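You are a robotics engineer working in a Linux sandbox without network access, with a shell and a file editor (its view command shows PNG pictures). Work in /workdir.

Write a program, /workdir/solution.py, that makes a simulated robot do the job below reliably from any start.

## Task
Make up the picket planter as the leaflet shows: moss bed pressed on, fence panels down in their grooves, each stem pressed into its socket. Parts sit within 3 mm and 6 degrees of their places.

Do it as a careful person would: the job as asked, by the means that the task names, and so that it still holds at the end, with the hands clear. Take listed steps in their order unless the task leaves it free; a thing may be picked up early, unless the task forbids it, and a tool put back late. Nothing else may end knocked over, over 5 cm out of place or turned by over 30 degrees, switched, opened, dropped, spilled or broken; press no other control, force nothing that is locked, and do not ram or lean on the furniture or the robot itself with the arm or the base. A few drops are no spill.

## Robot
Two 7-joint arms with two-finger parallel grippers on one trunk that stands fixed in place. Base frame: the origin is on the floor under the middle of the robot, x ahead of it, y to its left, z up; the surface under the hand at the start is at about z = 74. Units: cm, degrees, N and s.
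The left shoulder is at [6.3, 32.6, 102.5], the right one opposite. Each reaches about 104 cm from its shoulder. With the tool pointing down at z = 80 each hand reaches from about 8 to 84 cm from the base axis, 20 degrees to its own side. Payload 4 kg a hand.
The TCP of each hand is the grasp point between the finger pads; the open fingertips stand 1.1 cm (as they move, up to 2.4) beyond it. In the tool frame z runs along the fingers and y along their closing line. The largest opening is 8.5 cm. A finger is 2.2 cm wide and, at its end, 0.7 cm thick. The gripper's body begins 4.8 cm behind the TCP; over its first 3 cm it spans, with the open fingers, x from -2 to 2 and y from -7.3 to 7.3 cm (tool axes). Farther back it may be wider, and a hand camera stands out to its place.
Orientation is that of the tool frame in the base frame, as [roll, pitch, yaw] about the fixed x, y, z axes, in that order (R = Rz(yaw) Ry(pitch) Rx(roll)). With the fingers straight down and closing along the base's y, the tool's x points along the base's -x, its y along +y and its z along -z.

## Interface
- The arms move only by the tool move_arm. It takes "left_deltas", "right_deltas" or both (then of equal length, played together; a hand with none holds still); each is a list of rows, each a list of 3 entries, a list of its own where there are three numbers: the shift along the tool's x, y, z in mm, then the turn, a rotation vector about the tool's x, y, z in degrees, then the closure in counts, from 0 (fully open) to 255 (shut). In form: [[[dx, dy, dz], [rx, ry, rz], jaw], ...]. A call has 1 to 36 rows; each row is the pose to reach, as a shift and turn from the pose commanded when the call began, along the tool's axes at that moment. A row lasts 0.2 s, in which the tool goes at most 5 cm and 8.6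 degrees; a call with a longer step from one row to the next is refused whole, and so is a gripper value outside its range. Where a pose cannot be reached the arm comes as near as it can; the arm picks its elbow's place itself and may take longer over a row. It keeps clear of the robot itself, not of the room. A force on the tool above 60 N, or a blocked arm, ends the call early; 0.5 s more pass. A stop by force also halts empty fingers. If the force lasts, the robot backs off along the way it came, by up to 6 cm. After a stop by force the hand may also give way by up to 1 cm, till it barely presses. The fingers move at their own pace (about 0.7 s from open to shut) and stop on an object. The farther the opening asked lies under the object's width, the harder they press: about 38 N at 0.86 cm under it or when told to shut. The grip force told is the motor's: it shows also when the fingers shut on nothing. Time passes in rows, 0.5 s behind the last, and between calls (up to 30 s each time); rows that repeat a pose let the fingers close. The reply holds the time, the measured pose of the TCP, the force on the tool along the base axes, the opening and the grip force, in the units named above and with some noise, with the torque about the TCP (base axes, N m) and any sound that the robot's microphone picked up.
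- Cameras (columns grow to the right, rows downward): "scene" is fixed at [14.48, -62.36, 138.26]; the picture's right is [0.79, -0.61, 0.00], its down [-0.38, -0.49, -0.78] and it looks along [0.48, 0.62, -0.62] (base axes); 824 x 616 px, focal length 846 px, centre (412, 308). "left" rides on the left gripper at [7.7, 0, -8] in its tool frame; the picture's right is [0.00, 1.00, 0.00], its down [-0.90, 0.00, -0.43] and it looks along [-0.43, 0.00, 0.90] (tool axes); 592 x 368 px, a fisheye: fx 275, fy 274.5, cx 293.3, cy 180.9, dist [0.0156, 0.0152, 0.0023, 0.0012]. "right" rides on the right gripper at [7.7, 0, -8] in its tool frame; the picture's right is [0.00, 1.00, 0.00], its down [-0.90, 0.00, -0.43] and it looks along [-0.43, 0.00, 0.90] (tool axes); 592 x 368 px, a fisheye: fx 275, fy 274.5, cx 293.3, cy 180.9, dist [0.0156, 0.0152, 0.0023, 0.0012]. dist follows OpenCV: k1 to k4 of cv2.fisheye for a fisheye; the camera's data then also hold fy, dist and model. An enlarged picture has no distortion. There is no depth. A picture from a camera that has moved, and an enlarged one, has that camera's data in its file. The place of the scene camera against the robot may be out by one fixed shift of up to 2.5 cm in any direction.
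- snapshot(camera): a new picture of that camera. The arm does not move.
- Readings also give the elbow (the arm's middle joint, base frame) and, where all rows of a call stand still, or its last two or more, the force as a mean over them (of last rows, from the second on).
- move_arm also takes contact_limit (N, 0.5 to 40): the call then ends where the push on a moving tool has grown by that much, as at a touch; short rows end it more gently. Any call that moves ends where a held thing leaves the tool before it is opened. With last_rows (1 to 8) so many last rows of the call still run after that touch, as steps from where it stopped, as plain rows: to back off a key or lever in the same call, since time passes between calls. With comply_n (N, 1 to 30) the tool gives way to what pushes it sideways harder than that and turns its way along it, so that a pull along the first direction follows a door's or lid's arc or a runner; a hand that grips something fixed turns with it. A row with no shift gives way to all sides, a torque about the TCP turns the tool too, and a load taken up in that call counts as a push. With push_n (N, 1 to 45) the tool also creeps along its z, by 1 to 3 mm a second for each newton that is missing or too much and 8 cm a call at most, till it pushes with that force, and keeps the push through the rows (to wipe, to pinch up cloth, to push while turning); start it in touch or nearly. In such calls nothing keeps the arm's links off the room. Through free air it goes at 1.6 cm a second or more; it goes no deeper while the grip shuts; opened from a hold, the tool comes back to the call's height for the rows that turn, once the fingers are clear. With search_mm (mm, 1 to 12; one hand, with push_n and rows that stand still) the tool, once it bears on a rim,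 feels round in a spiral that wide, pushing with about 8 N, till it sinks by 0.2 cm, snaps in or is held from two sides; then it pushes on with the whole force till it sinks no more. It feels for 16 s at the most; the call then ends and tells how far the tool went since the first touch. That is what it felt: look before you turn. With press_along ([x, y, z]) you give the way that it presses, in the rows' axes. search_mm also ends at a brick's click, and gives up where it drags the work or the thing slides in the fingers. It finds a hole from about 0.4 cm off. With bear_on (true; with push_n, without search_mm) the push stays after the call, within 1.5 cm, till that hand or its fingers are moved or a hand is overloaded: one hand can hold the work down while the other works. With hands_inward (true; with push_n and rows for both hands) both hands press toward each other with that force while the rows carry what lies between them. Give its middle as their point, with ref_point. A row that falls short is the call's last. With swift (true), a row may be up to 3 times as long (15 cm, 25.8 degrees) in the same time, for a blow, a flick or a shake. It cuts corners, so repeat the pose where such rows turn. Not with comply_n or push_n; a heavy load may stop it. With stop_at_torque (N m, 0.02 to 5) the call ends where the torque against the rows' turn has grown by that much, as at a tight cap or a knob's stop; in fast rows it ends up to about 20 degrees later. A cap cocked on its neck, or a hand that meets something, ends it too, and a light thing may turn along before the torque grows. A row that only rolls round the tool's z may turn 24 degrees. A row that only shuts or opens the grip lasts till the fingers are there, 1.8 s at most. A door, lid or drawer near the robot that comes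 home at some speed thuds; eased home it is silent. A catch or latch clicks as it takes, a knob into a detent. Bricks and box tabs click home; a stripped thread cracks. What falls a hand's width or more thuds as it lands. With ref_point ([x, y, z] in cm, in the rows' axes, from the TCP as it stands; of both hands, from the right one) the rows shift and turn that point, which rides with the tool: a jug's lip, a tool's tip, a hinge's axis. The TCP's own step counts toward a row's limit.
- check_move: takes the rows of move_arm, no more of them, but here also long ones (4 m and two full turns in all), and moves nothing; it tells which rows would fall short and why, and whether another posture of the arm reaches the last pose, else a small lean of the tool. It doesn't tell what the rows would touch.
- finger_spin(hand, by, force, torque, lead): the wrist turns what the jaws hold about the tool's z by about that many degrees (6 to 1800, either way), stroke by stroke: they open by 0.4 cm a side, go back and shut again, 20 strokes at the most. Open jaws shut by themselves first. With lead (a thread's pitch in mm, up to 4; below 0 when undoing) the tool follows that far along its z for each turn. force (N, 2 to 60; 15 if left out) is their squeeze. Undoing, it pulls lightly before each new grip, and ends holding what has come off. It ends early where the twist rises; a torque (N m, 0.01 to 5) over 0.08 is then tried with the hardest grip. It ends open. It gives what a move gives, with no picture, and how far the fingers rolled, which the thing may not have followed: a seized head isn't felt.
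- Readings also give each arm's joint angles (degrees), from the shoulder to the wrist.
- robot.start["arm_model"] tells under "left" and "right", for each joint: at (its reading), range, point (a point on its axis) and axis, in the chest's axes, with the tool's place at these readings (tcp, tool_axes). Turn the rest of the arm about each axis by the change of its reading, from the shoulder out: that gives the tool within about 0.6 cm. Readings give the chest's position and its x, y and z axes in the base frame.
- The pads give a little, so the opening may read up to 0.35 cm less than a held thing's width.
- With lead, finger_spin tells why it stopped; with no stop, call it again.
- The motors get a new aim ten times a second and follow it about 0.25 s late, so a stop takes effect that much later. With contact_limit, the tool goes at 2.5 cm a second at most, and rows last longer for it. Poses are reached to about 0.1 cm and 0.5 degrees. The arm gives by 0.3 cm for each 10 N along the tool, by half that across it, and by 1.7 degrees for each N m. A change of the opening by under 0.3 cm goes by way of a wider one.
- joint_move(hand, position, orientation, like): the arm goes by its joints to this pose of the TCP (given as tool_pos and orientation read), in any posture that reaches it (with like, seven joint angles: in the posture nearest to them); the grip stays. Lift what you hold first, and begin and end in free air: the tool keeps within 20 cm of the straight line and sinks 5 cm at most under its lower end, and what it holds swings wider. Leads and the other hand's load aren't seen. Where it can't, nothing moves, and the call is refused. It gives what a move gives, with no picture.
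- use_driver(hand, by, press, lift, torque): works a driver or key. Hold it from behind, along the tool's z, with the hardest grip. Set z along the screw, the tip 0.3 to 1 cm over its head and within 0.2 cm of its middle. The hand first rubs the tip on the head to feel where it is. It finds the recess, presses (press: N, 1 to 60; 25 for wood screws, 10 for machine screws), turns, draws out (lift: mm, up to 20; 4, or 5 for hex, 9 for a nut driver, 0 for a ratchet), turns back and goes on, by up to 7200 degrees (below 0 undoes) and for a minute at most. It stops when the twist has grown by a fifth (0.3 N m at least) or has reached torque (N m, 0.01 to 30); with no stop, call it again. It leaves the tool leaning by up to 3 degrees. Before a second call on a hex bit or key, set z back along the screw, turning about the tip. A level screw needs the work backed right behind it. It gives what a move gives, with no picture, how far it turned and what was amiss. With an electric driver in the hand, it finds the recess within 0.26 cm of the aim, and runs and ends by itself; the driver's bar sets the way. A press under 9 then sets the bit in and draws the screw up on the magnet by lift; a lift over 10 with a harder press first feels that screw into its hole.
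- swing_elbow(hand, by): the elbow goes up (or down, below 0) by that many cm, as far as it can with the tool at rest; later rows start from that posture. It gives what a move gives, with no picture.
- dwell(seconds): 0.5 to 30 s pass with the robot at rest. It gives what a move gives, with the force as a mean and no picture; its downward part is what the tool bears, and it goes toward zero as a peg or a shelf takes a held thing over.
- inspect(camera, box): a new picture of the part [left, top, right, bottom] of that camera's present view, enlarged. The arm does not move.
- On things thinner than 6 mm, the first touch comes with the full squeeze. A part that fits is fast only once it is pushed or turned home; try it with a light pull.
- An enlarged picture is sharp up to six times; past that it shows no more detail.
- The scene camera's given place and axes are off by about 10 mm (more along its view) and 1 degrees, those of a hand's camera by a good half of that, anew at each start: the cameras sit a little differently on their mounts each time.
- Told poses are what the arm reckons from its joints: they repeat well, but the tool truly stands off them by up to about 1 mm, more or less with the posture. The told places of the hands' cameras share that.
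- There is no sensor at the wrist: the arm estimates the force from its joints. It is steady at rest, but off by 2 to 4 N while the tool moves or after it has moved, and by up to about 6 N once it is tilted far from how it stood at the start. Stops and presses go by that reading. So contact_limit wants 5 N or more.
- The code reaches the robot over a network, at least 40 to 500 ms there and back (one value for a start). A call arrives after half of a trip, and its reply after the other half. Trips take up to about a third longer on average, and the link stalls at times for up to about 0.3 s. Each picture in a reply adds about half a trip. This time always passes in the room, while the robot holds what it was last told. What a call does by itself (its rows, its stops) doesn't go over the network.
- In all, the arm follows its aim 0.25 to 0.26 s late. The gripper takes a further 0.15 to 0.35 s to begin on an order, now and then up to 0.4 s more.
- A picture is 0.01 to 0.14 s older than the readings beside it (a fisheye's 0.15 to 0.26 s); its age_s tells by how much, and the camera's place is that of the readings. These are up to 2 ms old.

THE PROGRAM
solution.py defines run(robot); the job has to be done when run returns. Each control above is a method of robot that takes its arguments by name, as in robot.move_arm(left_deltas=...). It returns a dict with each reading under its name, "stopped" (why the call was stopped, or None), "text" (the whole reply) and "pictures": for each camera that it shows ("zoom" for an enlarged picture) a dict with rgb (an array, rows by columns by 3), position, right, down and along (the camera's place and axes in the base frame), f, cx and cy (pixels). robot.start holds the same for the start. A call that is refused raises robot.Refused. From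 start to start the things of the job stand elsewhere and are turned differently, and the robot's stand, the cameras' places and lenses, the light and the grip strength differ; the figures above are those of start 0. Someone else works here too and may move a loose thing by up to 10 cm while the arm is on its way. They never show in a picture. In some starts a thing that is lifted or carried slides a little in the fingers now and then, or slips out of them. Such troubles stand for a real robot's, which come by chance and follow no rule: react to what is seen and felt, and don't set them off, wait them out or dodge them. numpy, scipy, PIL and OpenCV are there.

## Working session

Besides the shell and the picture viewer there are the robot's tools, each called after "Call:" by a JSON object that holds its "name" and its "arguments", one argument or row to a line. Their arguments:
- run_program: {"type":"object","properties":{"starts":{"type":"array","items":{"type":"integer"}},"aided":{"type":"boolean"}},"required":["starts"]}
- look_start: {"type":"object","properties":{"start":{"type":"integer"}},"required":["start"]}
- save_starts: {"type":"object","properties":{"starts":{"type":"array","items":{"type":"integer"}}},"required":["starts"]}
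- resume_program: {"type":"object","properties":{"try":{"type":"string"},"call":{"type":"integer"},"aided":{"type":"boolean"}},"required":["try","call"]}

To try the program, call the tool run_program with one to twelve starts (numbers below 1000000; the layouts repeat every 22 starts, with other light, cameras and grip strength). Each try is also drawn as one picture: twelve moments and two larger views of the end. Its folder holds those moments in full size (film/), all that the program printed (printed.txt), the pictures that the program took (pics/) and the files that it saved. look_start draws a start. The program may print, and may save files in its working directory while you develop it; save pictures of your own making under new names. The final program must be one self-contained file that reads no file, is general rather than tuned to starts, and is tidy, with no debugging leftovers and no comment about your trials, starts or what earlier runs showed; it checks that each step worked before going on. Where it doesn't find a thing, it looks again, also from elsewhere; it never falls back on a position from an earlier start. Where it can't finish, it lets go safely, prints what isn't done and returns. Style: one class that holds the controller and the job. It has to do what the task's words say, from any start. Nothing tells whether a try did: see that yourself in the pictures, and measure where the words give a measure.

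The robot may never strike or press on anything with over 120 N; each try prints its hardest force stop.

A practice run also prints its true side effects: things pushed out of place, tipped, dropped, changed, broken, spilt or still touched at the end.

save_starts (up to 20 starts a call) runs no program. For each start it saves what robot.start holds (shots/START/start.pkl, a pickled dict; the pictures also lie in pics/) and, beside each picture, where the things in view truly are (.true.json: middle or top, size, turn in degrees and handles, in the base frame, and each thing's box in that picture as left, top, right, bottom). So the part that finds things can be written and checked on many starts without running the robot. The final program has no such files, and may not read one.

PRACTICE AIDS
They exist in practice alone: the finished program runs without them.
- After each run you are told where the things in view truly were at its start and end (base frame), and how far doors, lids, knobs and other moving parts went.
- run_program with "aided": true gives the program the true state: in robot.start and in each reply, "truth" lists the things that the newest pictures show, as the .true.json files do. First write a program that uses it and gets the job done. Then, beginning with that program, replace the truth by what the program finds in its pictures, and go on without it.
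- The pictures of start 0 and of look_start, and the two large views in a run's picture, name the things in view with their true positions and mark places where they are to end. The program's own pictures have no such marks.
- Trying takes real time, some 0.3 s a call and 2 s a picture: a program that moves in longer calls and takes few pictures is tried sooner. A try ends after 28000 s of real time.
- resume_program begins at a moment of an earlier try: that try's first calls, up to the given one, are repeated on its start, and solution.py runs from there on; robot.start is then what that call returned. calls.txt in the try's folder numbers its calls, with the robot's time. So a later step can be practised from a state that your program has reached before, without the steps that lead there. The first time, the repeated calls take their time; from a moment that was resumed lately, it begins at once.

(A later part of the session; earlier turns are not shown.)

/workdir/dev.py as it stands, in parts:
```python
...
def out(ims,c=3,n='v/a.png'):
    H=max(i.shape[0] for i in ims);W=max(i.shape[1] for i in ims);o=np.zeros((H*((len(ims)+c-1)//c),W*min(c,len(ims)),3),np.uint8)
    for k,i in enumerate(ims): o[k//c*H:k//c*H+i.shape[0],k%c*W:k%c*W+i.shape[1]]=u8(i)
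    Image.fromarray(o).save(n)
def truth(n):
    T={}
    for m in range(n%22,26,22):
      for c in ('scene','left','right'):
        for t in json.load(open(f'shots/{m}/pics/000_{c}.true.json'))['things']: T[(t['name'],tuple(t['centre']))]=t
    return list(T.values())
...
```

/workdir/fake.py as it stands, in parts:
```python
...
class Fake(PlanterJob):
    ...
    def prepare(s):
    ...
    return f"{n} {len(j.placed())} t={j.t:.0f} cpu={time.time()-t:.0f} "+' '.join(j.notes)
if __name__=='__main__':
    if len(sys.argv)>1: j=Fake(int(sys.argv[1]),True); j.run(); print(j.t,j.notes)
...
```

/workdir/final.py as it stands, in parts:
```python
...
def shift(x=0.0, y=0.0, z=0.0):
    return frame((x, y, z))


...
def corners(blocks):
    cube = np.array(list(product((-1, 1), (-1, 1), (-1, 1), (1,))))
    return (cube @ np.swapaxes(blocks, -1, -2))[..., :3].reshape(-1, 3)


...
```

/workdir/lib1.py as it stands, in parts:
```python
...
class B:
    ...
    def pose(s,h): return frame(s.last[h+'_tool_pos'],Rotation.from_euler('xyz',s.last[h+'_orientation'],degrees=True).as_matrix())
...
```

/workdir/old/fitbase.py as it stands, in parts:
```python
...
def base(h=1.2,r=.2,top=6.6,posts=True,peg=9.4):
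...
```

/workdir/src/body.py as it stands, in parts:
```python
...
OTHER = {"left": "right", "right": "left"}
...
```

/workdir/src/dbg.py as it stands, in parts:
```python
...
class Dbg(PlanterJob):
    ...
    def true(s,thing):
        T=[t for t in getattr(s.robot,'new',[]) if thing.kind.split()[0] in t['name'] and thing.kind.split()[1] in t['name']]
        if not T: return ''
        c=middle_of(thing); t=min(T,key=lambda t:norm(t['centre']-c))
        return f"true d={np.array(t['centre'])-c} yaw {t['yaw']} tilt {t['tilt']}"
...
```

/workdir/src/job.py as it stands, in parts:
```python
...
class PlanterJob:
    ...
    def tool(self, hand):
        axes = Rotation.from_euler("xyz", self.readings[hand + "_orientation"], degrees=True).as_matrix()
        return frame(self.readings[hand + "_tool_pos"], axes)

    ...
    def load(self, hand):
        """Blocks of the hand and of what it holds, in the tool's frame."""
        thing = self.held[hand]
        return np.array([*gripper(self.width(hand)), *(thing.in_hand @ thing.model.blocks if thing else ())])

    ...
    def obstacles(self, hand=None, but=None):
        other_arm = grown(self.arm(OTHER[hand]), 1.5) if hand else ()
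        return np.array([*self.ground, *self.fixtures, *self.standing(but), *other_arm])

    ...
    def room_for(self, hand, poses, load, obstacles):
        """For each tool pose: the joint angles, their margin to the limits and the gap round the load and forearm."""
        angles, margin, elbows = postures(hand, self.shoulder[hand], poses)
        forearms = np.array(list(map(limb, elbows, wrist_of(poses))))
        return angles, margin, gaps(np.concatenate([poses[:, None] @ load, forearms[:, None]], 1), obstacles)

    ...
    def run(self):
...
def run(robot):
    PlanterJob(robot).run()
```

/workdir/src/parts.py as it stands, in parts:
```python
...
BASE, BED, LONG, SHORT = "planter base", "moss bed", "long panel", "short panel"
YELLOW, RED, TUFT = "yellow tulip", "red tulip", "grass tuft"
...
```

View /workdir/start0/pics/000_scene.png

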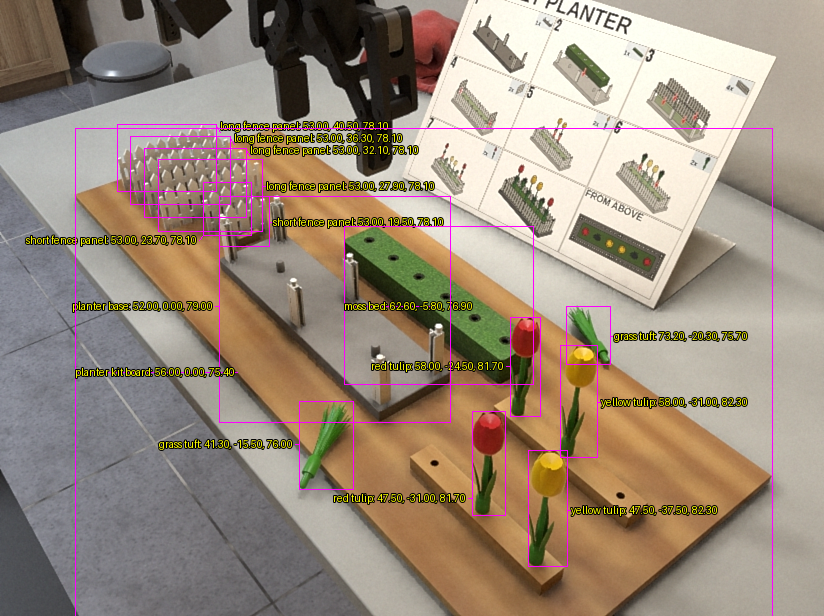

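```bash
cd /workdir && export OMP_NUM_THREADS=1 && for n in 3 0; do python fake.py $n 2>&1 | grep -v "^    \|^Traceback" | cut -c1-170 | tail -22; done
```

```text
  File "/workdir/src/job.py", line 448, in seat
  File "/workdir/src/job.py", line 143, in route
RuntimeError: the left hand has no free way
  File "/workdir/fake.py", line 55, in add
  File "/workdir/src/job.py", line 513, in add
  File "/workdir/src/job.py", line 448, in seat
  File "/workdir/src/job.py", line 143, in route
RuntimeError: the left hand has no free way
  File "/workdir/fake.py", line 55, in add
  File "/workdir/src/job.py", line 513, in add
  File "/workdir/src/job.py", line 448, in seat
  File "/workdir/src/job.py", line 143, in route
RuntimeError: the left hand has no free way
130 moss bed [ 68.5 -10.   75.2] right 71 [-0.  0. -1.] (array([0. , 0. , 1.6]), array([-0.,  0., -1.]))
170 long panel [58.  30.5 75.2] left 71 [ 0. -0. -1.] (array([3.6, 7.6, 1.6]), array([ 0., -0., -1.]))
214 long panel [58.  26.3 75.2] left 61 [ 0.26 -0.   -0.97] (array([ 3.6, -7.6,  1.6]), array([-0.  , -0.26, -0.97]))
256 long panel [58.  22.1 75.2] left 71 [ 0. -0. -1.] (array([-3.6,  7.6,  1.6]), array([ 0., -0., -1.]))
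299 long panel [58.  17.9 75.2] left 66 [ 0. -0. -1.] (array([-3.6, -7.6,  1.6]), array([ 0., -0., -1.]))
Trying again: the left hand has no free way.
Trying again: the left hand has no free way.
Trying again: the left hand has no free way.
318.69999999999993 ['mR71', 'lL71', 'lL61', 'lL71', 'lL66', '[the left hand has no free way]', '[the left hand has no free way]', '[the left hand has no free way]']
  File "/workdir/src/job.py", line 372, in pick
  File "/workdir/src/job.py", line 143, in route
RuntimeError: the right hand has no free way
130 moss bed [62.6 -5.8 75.2] right 73 [ 0.  0. -1.] (array([0. , 0. , 1.6]), array([ 0., -0., -1.]))
171 long panel [53.  40.5 75.2] left 71 [ 0. -0. -1.] (array([ 3.6, -7.6,  1.6]), array([ 0., -0., -1.]))
216 long panel [53.  36.3 75.2] left 71 [ 0. -0. -1.] (array([3.6, 7.6, 1.6]), array([ 0., -0., -1.]))
258 long panel [53.  32.1 75.2] left 71 [ 0. -0. -1.] (array([-3.6, -7.6,  1.6]), array([ 0., -0., -1.]))
301 long panel [53.  27.9 75.2] left 71 [ 0. -0. -1.] (array([-3.6,  7.6,  1.6]), array([ 0., -0., -1.]))
343 short panel [53.  23.7 75.2] left 74 [ 0. -0. -1.] (array([  0. , -15.2,   1.6]), array([ 0., -0., -1.]))
384 short panel [53.  19.5 75.2] left 67 [ 0. -0. -1.] (array([ 0. , 15.2,  1.6]), array([ 0., -0., -1.]))
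422 yellow tulip [ 58.  -31.   75.4] right 74 [ 0. -0. -1.] (array([ 0.  , -2.35,  3.6 ]), array([ 0., -0., -1.]))
463 yellow tulip [ 47.5 -37.5  75.4] right 74 [ 0. -0. -1.] (array([0.  , 2.35, 3.6 ]), array([ 0., -0., -1.]))
515 grass tuft [ 70.23 -24.24  76.05] right 113 [-0.04 -0.06 -1.  ] None
554 grass tuft [41.5  23.67 75.73] left 56 [-0.37 -0.63 -0.68] (array([0.  , 7.05, 3.6 ]), array([ 0.  , -0.57, -0.82]))
610 grass tuft [ 37.13 -18.    75.06] left 119 [-0.16 -0.57 -0.81] None
653 grass tuft [44.   41.   75.73] right 56 [ 0.    0.73 -0.68] (array([ 0.  , -7.05,  3.6 ]), array([-0.  ,  0.57, -0.82]))
Trying again: the right hand has no free way.
732 grass tuft [44.   41.   75.73] right 56 [ 0.    0.73 -0.68] (array([ 0.  , -7.05,  3.6 ]), array([-0.  ,  0.57, -0.82]))
Trying again: the right hand has no free way.
812 grass tuft [44.   41.   75.73] right 56 [ 0.    0.73 -0.68] (array([ 0.  , -7.05,  3.6 ]), array([-0.  ,  0.57, -0.82]))
Trying again: the right hand has no free way.
815.450000000001 ['mR73', 'lL71', 'lL71', 'lL71', 'lL71', 'sL74', 'sL67', 'yR74', 'yR74', 'gR113*', 'gL56', 'gL119*', 'gR56', '[the right hand has no free way]', 'gR56', 
```

```bash
cd /workdir && cat > why.py <<'E'
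from fake import *
n=int(sys.argv[1])
class W(Fake):
    def route(s,hand,*goals):
        try: super().route(hand,*goals)
        except RuntimeError:
            print('FAIL',hand,len(goals),'from',s.tool(hand)[:3,3],s.tool(hand)[:3,2],s.tool(hand)[:3,0],'other',s.tool(OTHER[hand])[:3,3])
            for g in list(goals[:2])+[s.tool(hand)]:
                P=np.array([shift(z=r)@g for r in(0,2,5,12,22)])
                a,m,gp=s.room_for(hand,P,s.load(hand),s.obstacles(hand))
                print(' goal',g[:3,3],g[:3,2],g[:3,0],'margin',m,'gap',gp,'noarm',s.room_for(hand,P,s.load(hand),s.obstacles())[2]); print('   ',a[0].round(),a[3].round())
            sys.exit()
W(n).run()
E
export OMP_NUM_THREADS=1; for n in 3 9 7 16 0 5 10 11; do echo == $n; python why.py $n 2>&1 | cut -c1-220 | tail -7; done
```

```text
== 3
FAIL left 1 from [58.   17.9  84.84] [ 0. -0. -1.] [1. 0. 0.] other [ 50. -52. 110.]
 goal [ 53.4  -17.6   89.84] [ 0. -0. -1.] [0. 1. 0.] margin [ 20.56  14.29  -0.66 -20.   -20.  ] gap [0.9 2.5 2.5 2.5 2.5] noarm [0.9 2.5 2.5 2.5 2.5]
    [  40.   66.  -37.   26.   34.   93. -145.] [  47.   66.  179.    0. -179.  114. -137.]
 goal [58.   17.9  84.84] [ 0. -0. -1.] [1. 0. 0.] margin [40.   40.   40.   40.   25.61] gap [1.8 2.5 2.5 2.5 2.5] noarm [1.8 2.5 2.5 2.5 2.5]
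    [ -9.  50. -47.  82.  38.  64. -45.] [ -0.  38. -31.  72.  19.  75. -30.]
== 9
FAIL left 1 from [58.   17.9  84.84] [ 0. -0. -1.] [1. 0. 0.] other [ 50. -52. 110.]
 goal [ 53.4  -17.6   89.84] [ 0. -0. -1.] [0. 1. 0.] margin [ 20.56  14.29  -0.66 -20.   -20.  ] gap [0.9 2.5 2.5 2.5 2.5] noarm [0.9 2.5 2.5 2.5 2.5]
    [  40.   66.  -37.   26.   34.   93. -145.] [  47.   66.  179.    0. -179.  114. -137.]
 goal [58.   17.9  84.84] [ 0. -0. -1.] [1. 0. 0.] margin [40.   40.   40.   40.   25.61] gap [1.8 2.5 2.5 2.5 2.5] noarm [1.8 2.5 2.5 2.5 2.5]
    [ -9.  50. -47.  82.  38.  64. -45.] [ -0.  38. -31.  72.  19.  75. -30.]
== 7
FAIL left 1 from [56.47  7.27 87.75] [-0.35 -0.43 -0.83] [ 0.58 -0.8   0.17] other [42.   -2.38 88.69]
 goal [ 50.  27. 110.] [ 0. -0. -1.] [1. 0. 0.] margin [ 28.    24.49  19.06   5.05 -20.  ] gap [-0.  -0.   0.2  2.5  2.5] noarm [2.5 2.5 2.5 2.5 2.5]
    [-20.  22. -44.  75.  15.  89. -21.] [-10.  23. -35.  48.  14. 112. -18.]
 goal [56.47  7.27 87.75] [-0.35 -0.43 -0.83] [ 0.58 -0.8   0.17] margin [39.12 36.93 33.45 24.34  7.5 ] gap [2.5  1.85 2.5  2.5  2.5 ] noarm [2.5 2.5 2.5 2.5 2.5]
    [ -5.  60. -41.  61.   2.  78.  34.] [ -4.  53. -42.  51.  -0.  93.  29.]
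== 16
FAIL left 1 from [56.47  7.27 87.75] [-0.35 -0.43 -0.83] [ 0.58 -0.8   0.17] other [42.   -2.38 88.69]
 goal [ 50.  27. 110.] [ 0. -0. -1.] [1. 0. 0.] margin [ 28.    24.49  19.06   5.05 -20.  ] gap [-0.01 -0.01  0.2   2.5   2.5 ] noarm [2.5 2.5 2.5 2.5 2.5]
    [-20.  22. -44.  75.  15.  89. -21.] [-10.  23. -35.  48.  14. 112. -18.]
 goal [56.47  7.27 87.75] [-0.35 -0.43 -0.83] [ 0.58 -0.8   0.17] margin [39.12 36.93 33.45 24.34  7.5 ] gap [2.5  1.85 2.5  2.5  2.5 ] noarm [2.5 2.5 2.5 2.5 2.5]
    [ -5.  60. -41.  61.   2.  78.  34.] [ -4.  53. -42.  51.  -0.  93.  29.]
== 0
FAIL right 2 from [ 50. -42. 110.] [ 0. -0. -1.] [1. 0. 0.] other [ 50.  42. 110.]
 goal [44.   31.98 82.62] [ 0.    0.73 -0.68] [0.   0.68 0.73] margin [40. 40. 40. 40. 40.] gap [1.81 2.5  2.5  2.5  1.1 ] noarm [1.81 2.5  2.5  2.5  2.5 ]
    [ 45.  56.  -6.  80. -74.  26. 108.] [ 26.  52. -45.  76.   7.  24.  39.]
 goal [44.   33.52 81.19] [ 0.    0.73 -0.68] [0.   0.68 0.73] margin [40. 40. 40. 40. 40.] gap [0.61 2.5  2.5  2.5  0.9 ] noarm [0.61 2.5  2.5  2.5  2.5 ]
    [ 46.  58.  -6.  77. -74.  26. 107.] [ 28.  54. -44.  74.   8.  23.  39.]
 goal [ 50. -42. 110.] [ 0. -0. -1.] [1. 0. 0.] margin [ 27.73  24.21  18.76   4.63 -20.  ] gap [2.5 2.5 2.5 2.5 2.5] noarm [2.5 2.5 2.5 2.5 2.5]
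    [-39.  22. -43.  74.  15.  89.  -2.] [-28.  24. -34.  47.  14. 112.   2.]
== 5
FAIL right 1 from [44.   27.1  81.35] [-0.    0.73 -0.68] [0.   0.68 0.73] other [ 50.  32. 110.]
 goal [ 52.   -18.61  85.96] [ 0.    0.57 -0.82] [-0.   -0.82 -0.57] margin [40. 40. 40. 40. 40.] gap [1.46 1.9  1.9  2.5  2.5 ] noarm [1.46 1.9  1.9  2.5  2.5 ]
    [-35.  48. -49. 102.  -1.  40. -92.] [-39.  38. -58.  94.  -3.  56. -98.]
 goal [44.   27.1  81.35] [-0.    0.73 -0.68] [0.   0.68 0.73] margin [40.   40.   40.   38.73 40.  ] gap [ 2.5   2.5   2.5   1.8  -0.01] noarm [2.5 2.5 2.5 2.5 2.5]
    [ 41.  54.  -6.  88. -85.  27. 122.] [ 19.  50. -47.  85.   3.  19.  45.]
== 10
FAIL right 2 from [ 50. -37. 110.] [ 0. -0. -1.] [1. 0. 0.] other [ 50.  47. 110.]
 goal [39.   36.98 82.62] [-0.    0.73 -0.68] [0.   0.68 0.73] margin [40. 40. 40. 40. 40.] gap [1.81 2.5  2.5  2.5  2.5 ] noarm [1.81 2.5  2.5  2.5  2.5 ]
    [ 52.  57.  -6.  78. -75.  22. 103.] [ 34.  53. -44.  74.  18.  22.  25.]
 goal [39.   38.52 81.19] [-0.    0.73 -0.68] [0.   0.68 0.73] margin [40. 40. 40. 40. 40.] gap [0.61 2.5  2.5  2.5  2.5 ] noarm [0.61 2.5  2.5  2.5  2.5 ]
    [ 53.  59.  -6.  74. -74.  21. 101.] [ 36.  55. -43.  71.  18.  22.  25.]
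 goal [ 50. -37. 110.] [ 0. -0. -1.] [1. 0. 0.] margin [ 28.14  24.63  19.21   5.25 -20.  ] gap [2.5 2.5 2.5 2.5 2.5] noarm [2.5 2.5 2.5 2.5 2.5]
    [-34.  22. -44.  75.  15.  89.  -9.] [-24.  23. -36.  49.  14. 112.  -5.]
== 11
FAIL right 2 from [ 50. -37. 110.] [ 0. -0. -1.] [1. 0. 0.] other [ 50.  47. 110.]
 goal [39.   36.98 82.62] [-0.    0.73 -0.68] [0.   0.68 0.73] margin [40. 40. 40. 40. 40.] gap [1.81 2.5  2.5  2.5  2.5 ] noarm [1.81 2.5  2.5  2.5  2.5 ]
    [ 52.  57.  -6.  78. -75.  22. 103.] [ 34.  53. -44.  74.  18.  22.  25.]
 goal [39.   38.52 81.19] [-0.    0.73 -0.68] [0.   0.68 0.73] margin [40. 40. 40. 40. 40.] gap [0.61 2.5  2.5  2.5  2.5 ] noarm [0.61 2.5  2.5  2.5  2.5 ]
    [ 53.  59.  -6.  74. -74.  21. 101.] [ 36.  55. -43.  71.  18.  22.  25.]
 goal [ 50. -37. 110.] [ 0. -0. -1.] [1. 0. 0.] margin [ 28.14  24.63  19.21   5.25 -20.  ] gap [2.5 2.5 2.5 2.5 2.5] noarm [2.5 2.5 2.5 2.5 2.5]
    [-34.  22. -44.  75.  15.  89.  -9.] [-24.  23. -36.  49.  14. 112.  -5.]
```

```bash
cd /workdir && cat > topv.py <<'E'
from fake import *
def top(j,s=5,extra=()):
    im=np.full((60*s,110*s,3),255,np.uint8); B=j.base.pose[:3,3]
    P=lambda p:np.c_[(55-(p[:,1]-B[1]))*s,(38-(p[:,0]-B[0]))*s].astype(np.int32)
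    def poly(b,c,f=True):
        h=cv2.convexHull(P(corners(b)))
        cv2.fillConvexPoly(im,h,c) if f else cv2.polylines(im,[h],True,c)
    poly(j.ground[1],(240,210,170))
    for b in j.fixtures[:1]+j.fixtures[3:]: poly(b,(170,150,130))
    for t in j.things:
        for b in t.pose@t.model.blocks: poly(b,{BASE:(90,90,90),BED:(0,120,0),TUFT:(0,200,0),RED:(220,0,0),YELLOW:(230,200,0)}.get(t.kind,(255,255,255)))
    for b in extra: poly(b,(0,0,255),False)
    return im
if __name__=='__main__':
    ims=[]
    for n in range(22):
        j=Fake(n); j.prepare(); im=top(j,3); real=any('leaflet' in t['name'] for t in j.T)
        cv2.putText(im,f"{n} {j.base.pose[:2,3].round()} {'L' if real else '?'}",(2,12),0,.4,(0,0,0)); ims.append(im)
    out(ims,4)
E
python topv.py
```

```text
(no output)
```

View /workdir/v/a.png

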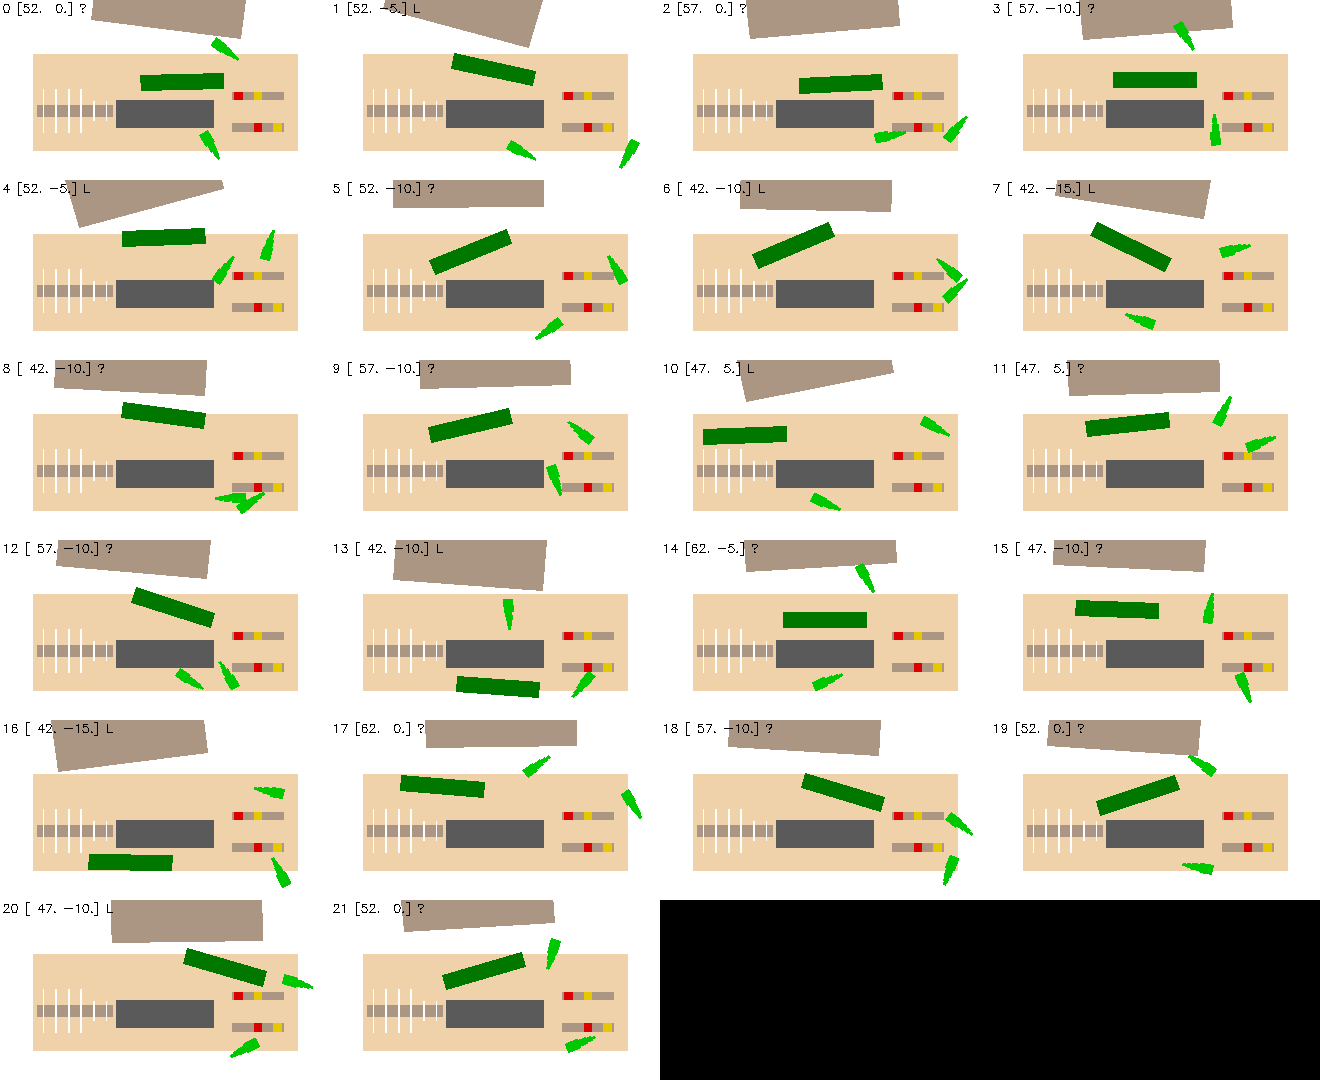

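```bash
cd /workdir && cat > t.py <<'E'
from dev import *
ims=[]
for n in (2,4,6,8,11,13,18,3,14):
    im=np.array(Image.open(f'shots/{n}/pics/000_scene.png').convert('RGB'))
    T=[t for t in json.load(open(f'shots/{n}/pics/000_scene.true.json'))['things'] if t['name']==TUFT]
    print(n,[(t['centre'],t['yaw'],t['tilt']) for t in truth(n) if t['name']==TUFT][:3])
    key=[k for k in T[0] if 'box' in k][0] if T else None
    b=np.array([t[key] for t in T]) if T else np.array([[400,400,500,500]]); c=((b[:,:2].min(0)+b[:,2:].max(0))/2).astype(int)
    x=int(np.clip(c[0]-210,0,824-420)); y=int(np.clip(c[1]-170,0,616-340)); q=im[y:y+340,x:x+420].copy(); cv2.putText(q,str(n),(4,20),0,.7,(255,0,0),2); ims.append(q)
out(ims,3)
E
python t.py
```

```text
2 [([49.8, -21.9, 76.3], -169.0, 83), ([52.3, -44.0, 76.0], -130.0, 79)]
4 [([68.4, -39.7, 76.3], -106.0, 83), ([60.3, -24.9, 76.3], -125.0, 83)]
6 [([50.4, -51.0, 76.3], -42.0, 83), ([43.5, -53.8, 76.0], -137.0, 79)]
8 [([34.0, -31.7, 76.3], 1.0, 83), ([32.8, -38.8, 76.3], -146.0, 83)]
11 [([68.1, -17.9, 75.7], -117.0, 93), ([57.5, -30.5, 76.3], -159.0, 83)]
13 [([31.4, -39.0, 76.1], 50.0, 81), ([55.1, -14.7, 76.3], 93.0, 83)]
18 [([59.9, -55.2, 75.7], 142.0, 94), ([44.6, -51.4, 76.0], 70.0, 79)]
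3 [([51.8, -30.1, 76.3], -87.0, 83), ([82.7, -20.3, 75.1], 122.0, 83)]Traceback (most recent call last):
  File "/workdir/t.py", line 7, in <module>
    key=[k for k in T[0] if 'box' in k][0] if T else None
        ~~~~~~~~~~~~~~~~~~~~~~~~~~~~~~~^^^
IndexError: list index out of range
```

View /workdir/v/a.png

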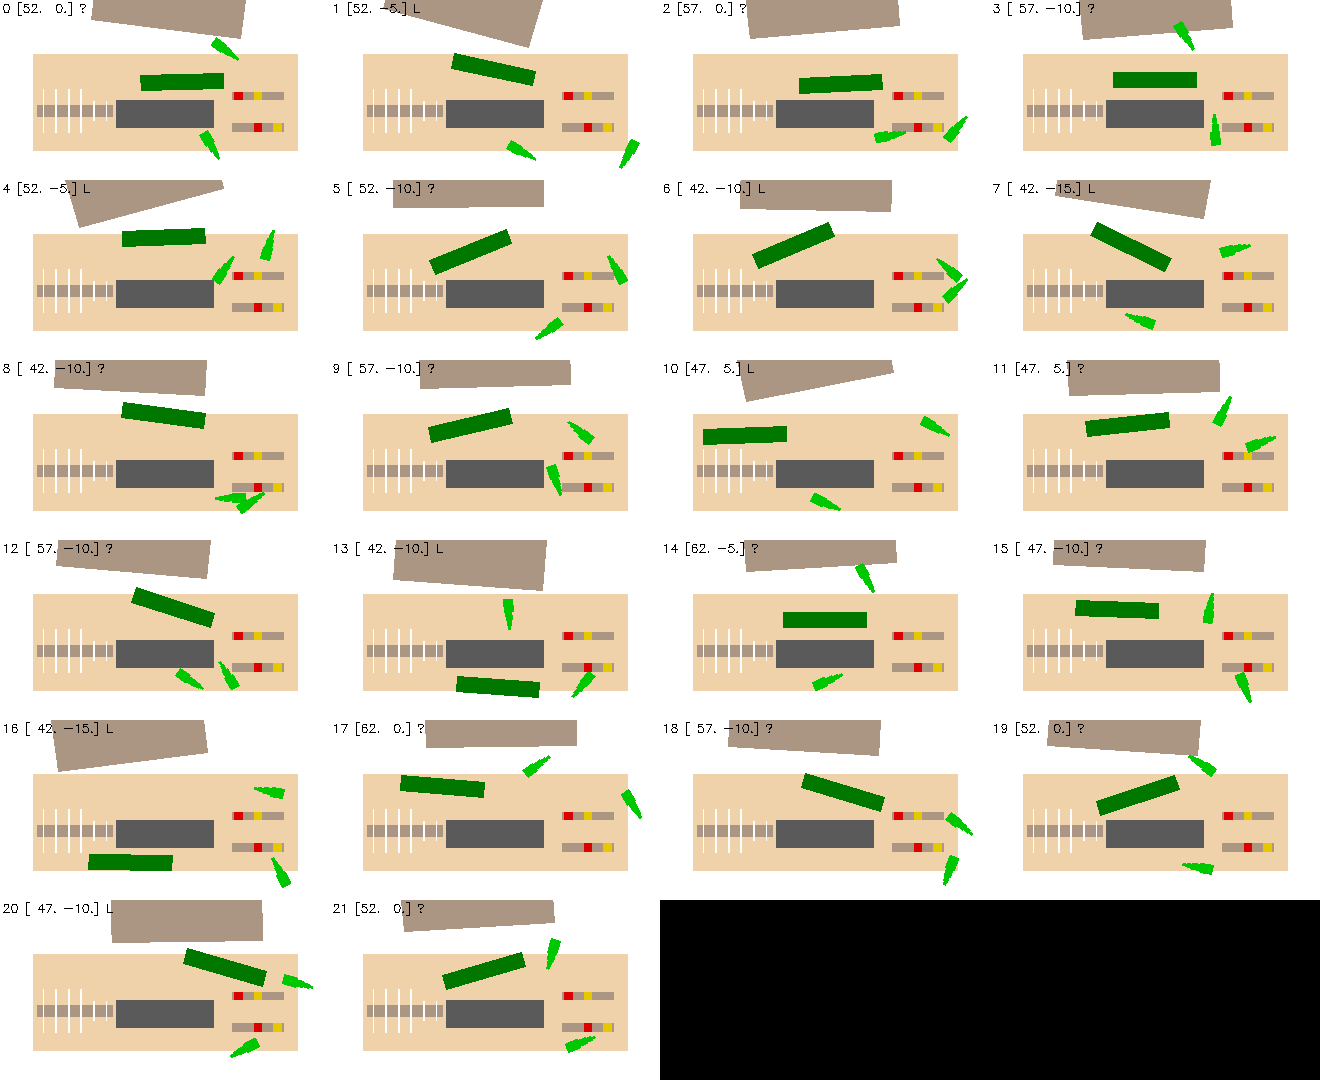

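```bash
cd /workdir && cat > t.py <<'E'
from dev import *
ims=[]
for n in (2,4,6,8,11,13,18,3,14):
    im=np.array(Image.open(f'shots/{n}/pics/000_scene.png').convert('RGB'))
    T=[t for t in json.load(open(f'shots/{n}/pics/000_scene.true.json'))['things'] if t['name']==TUFT]
    b=np.array([t['box'] for t in T if 'box' in t] or [[400,400,500,500]]); c=((b[:,:2].min(0)+b[:,2:].max(0))/2).astype(int)
    x=int(np.clip(c[0]-210,0,824-420)); y=int(np.clip(c[1]-170,0,616-340)); q=im[y:y+340,x:x+420].copy(); cv2.putText(q,str(n),(4,20),0,.7,(255,0,0),2); ims.append(q)
out(ims,3)
E
python t.py
```

```text
(no output)
```

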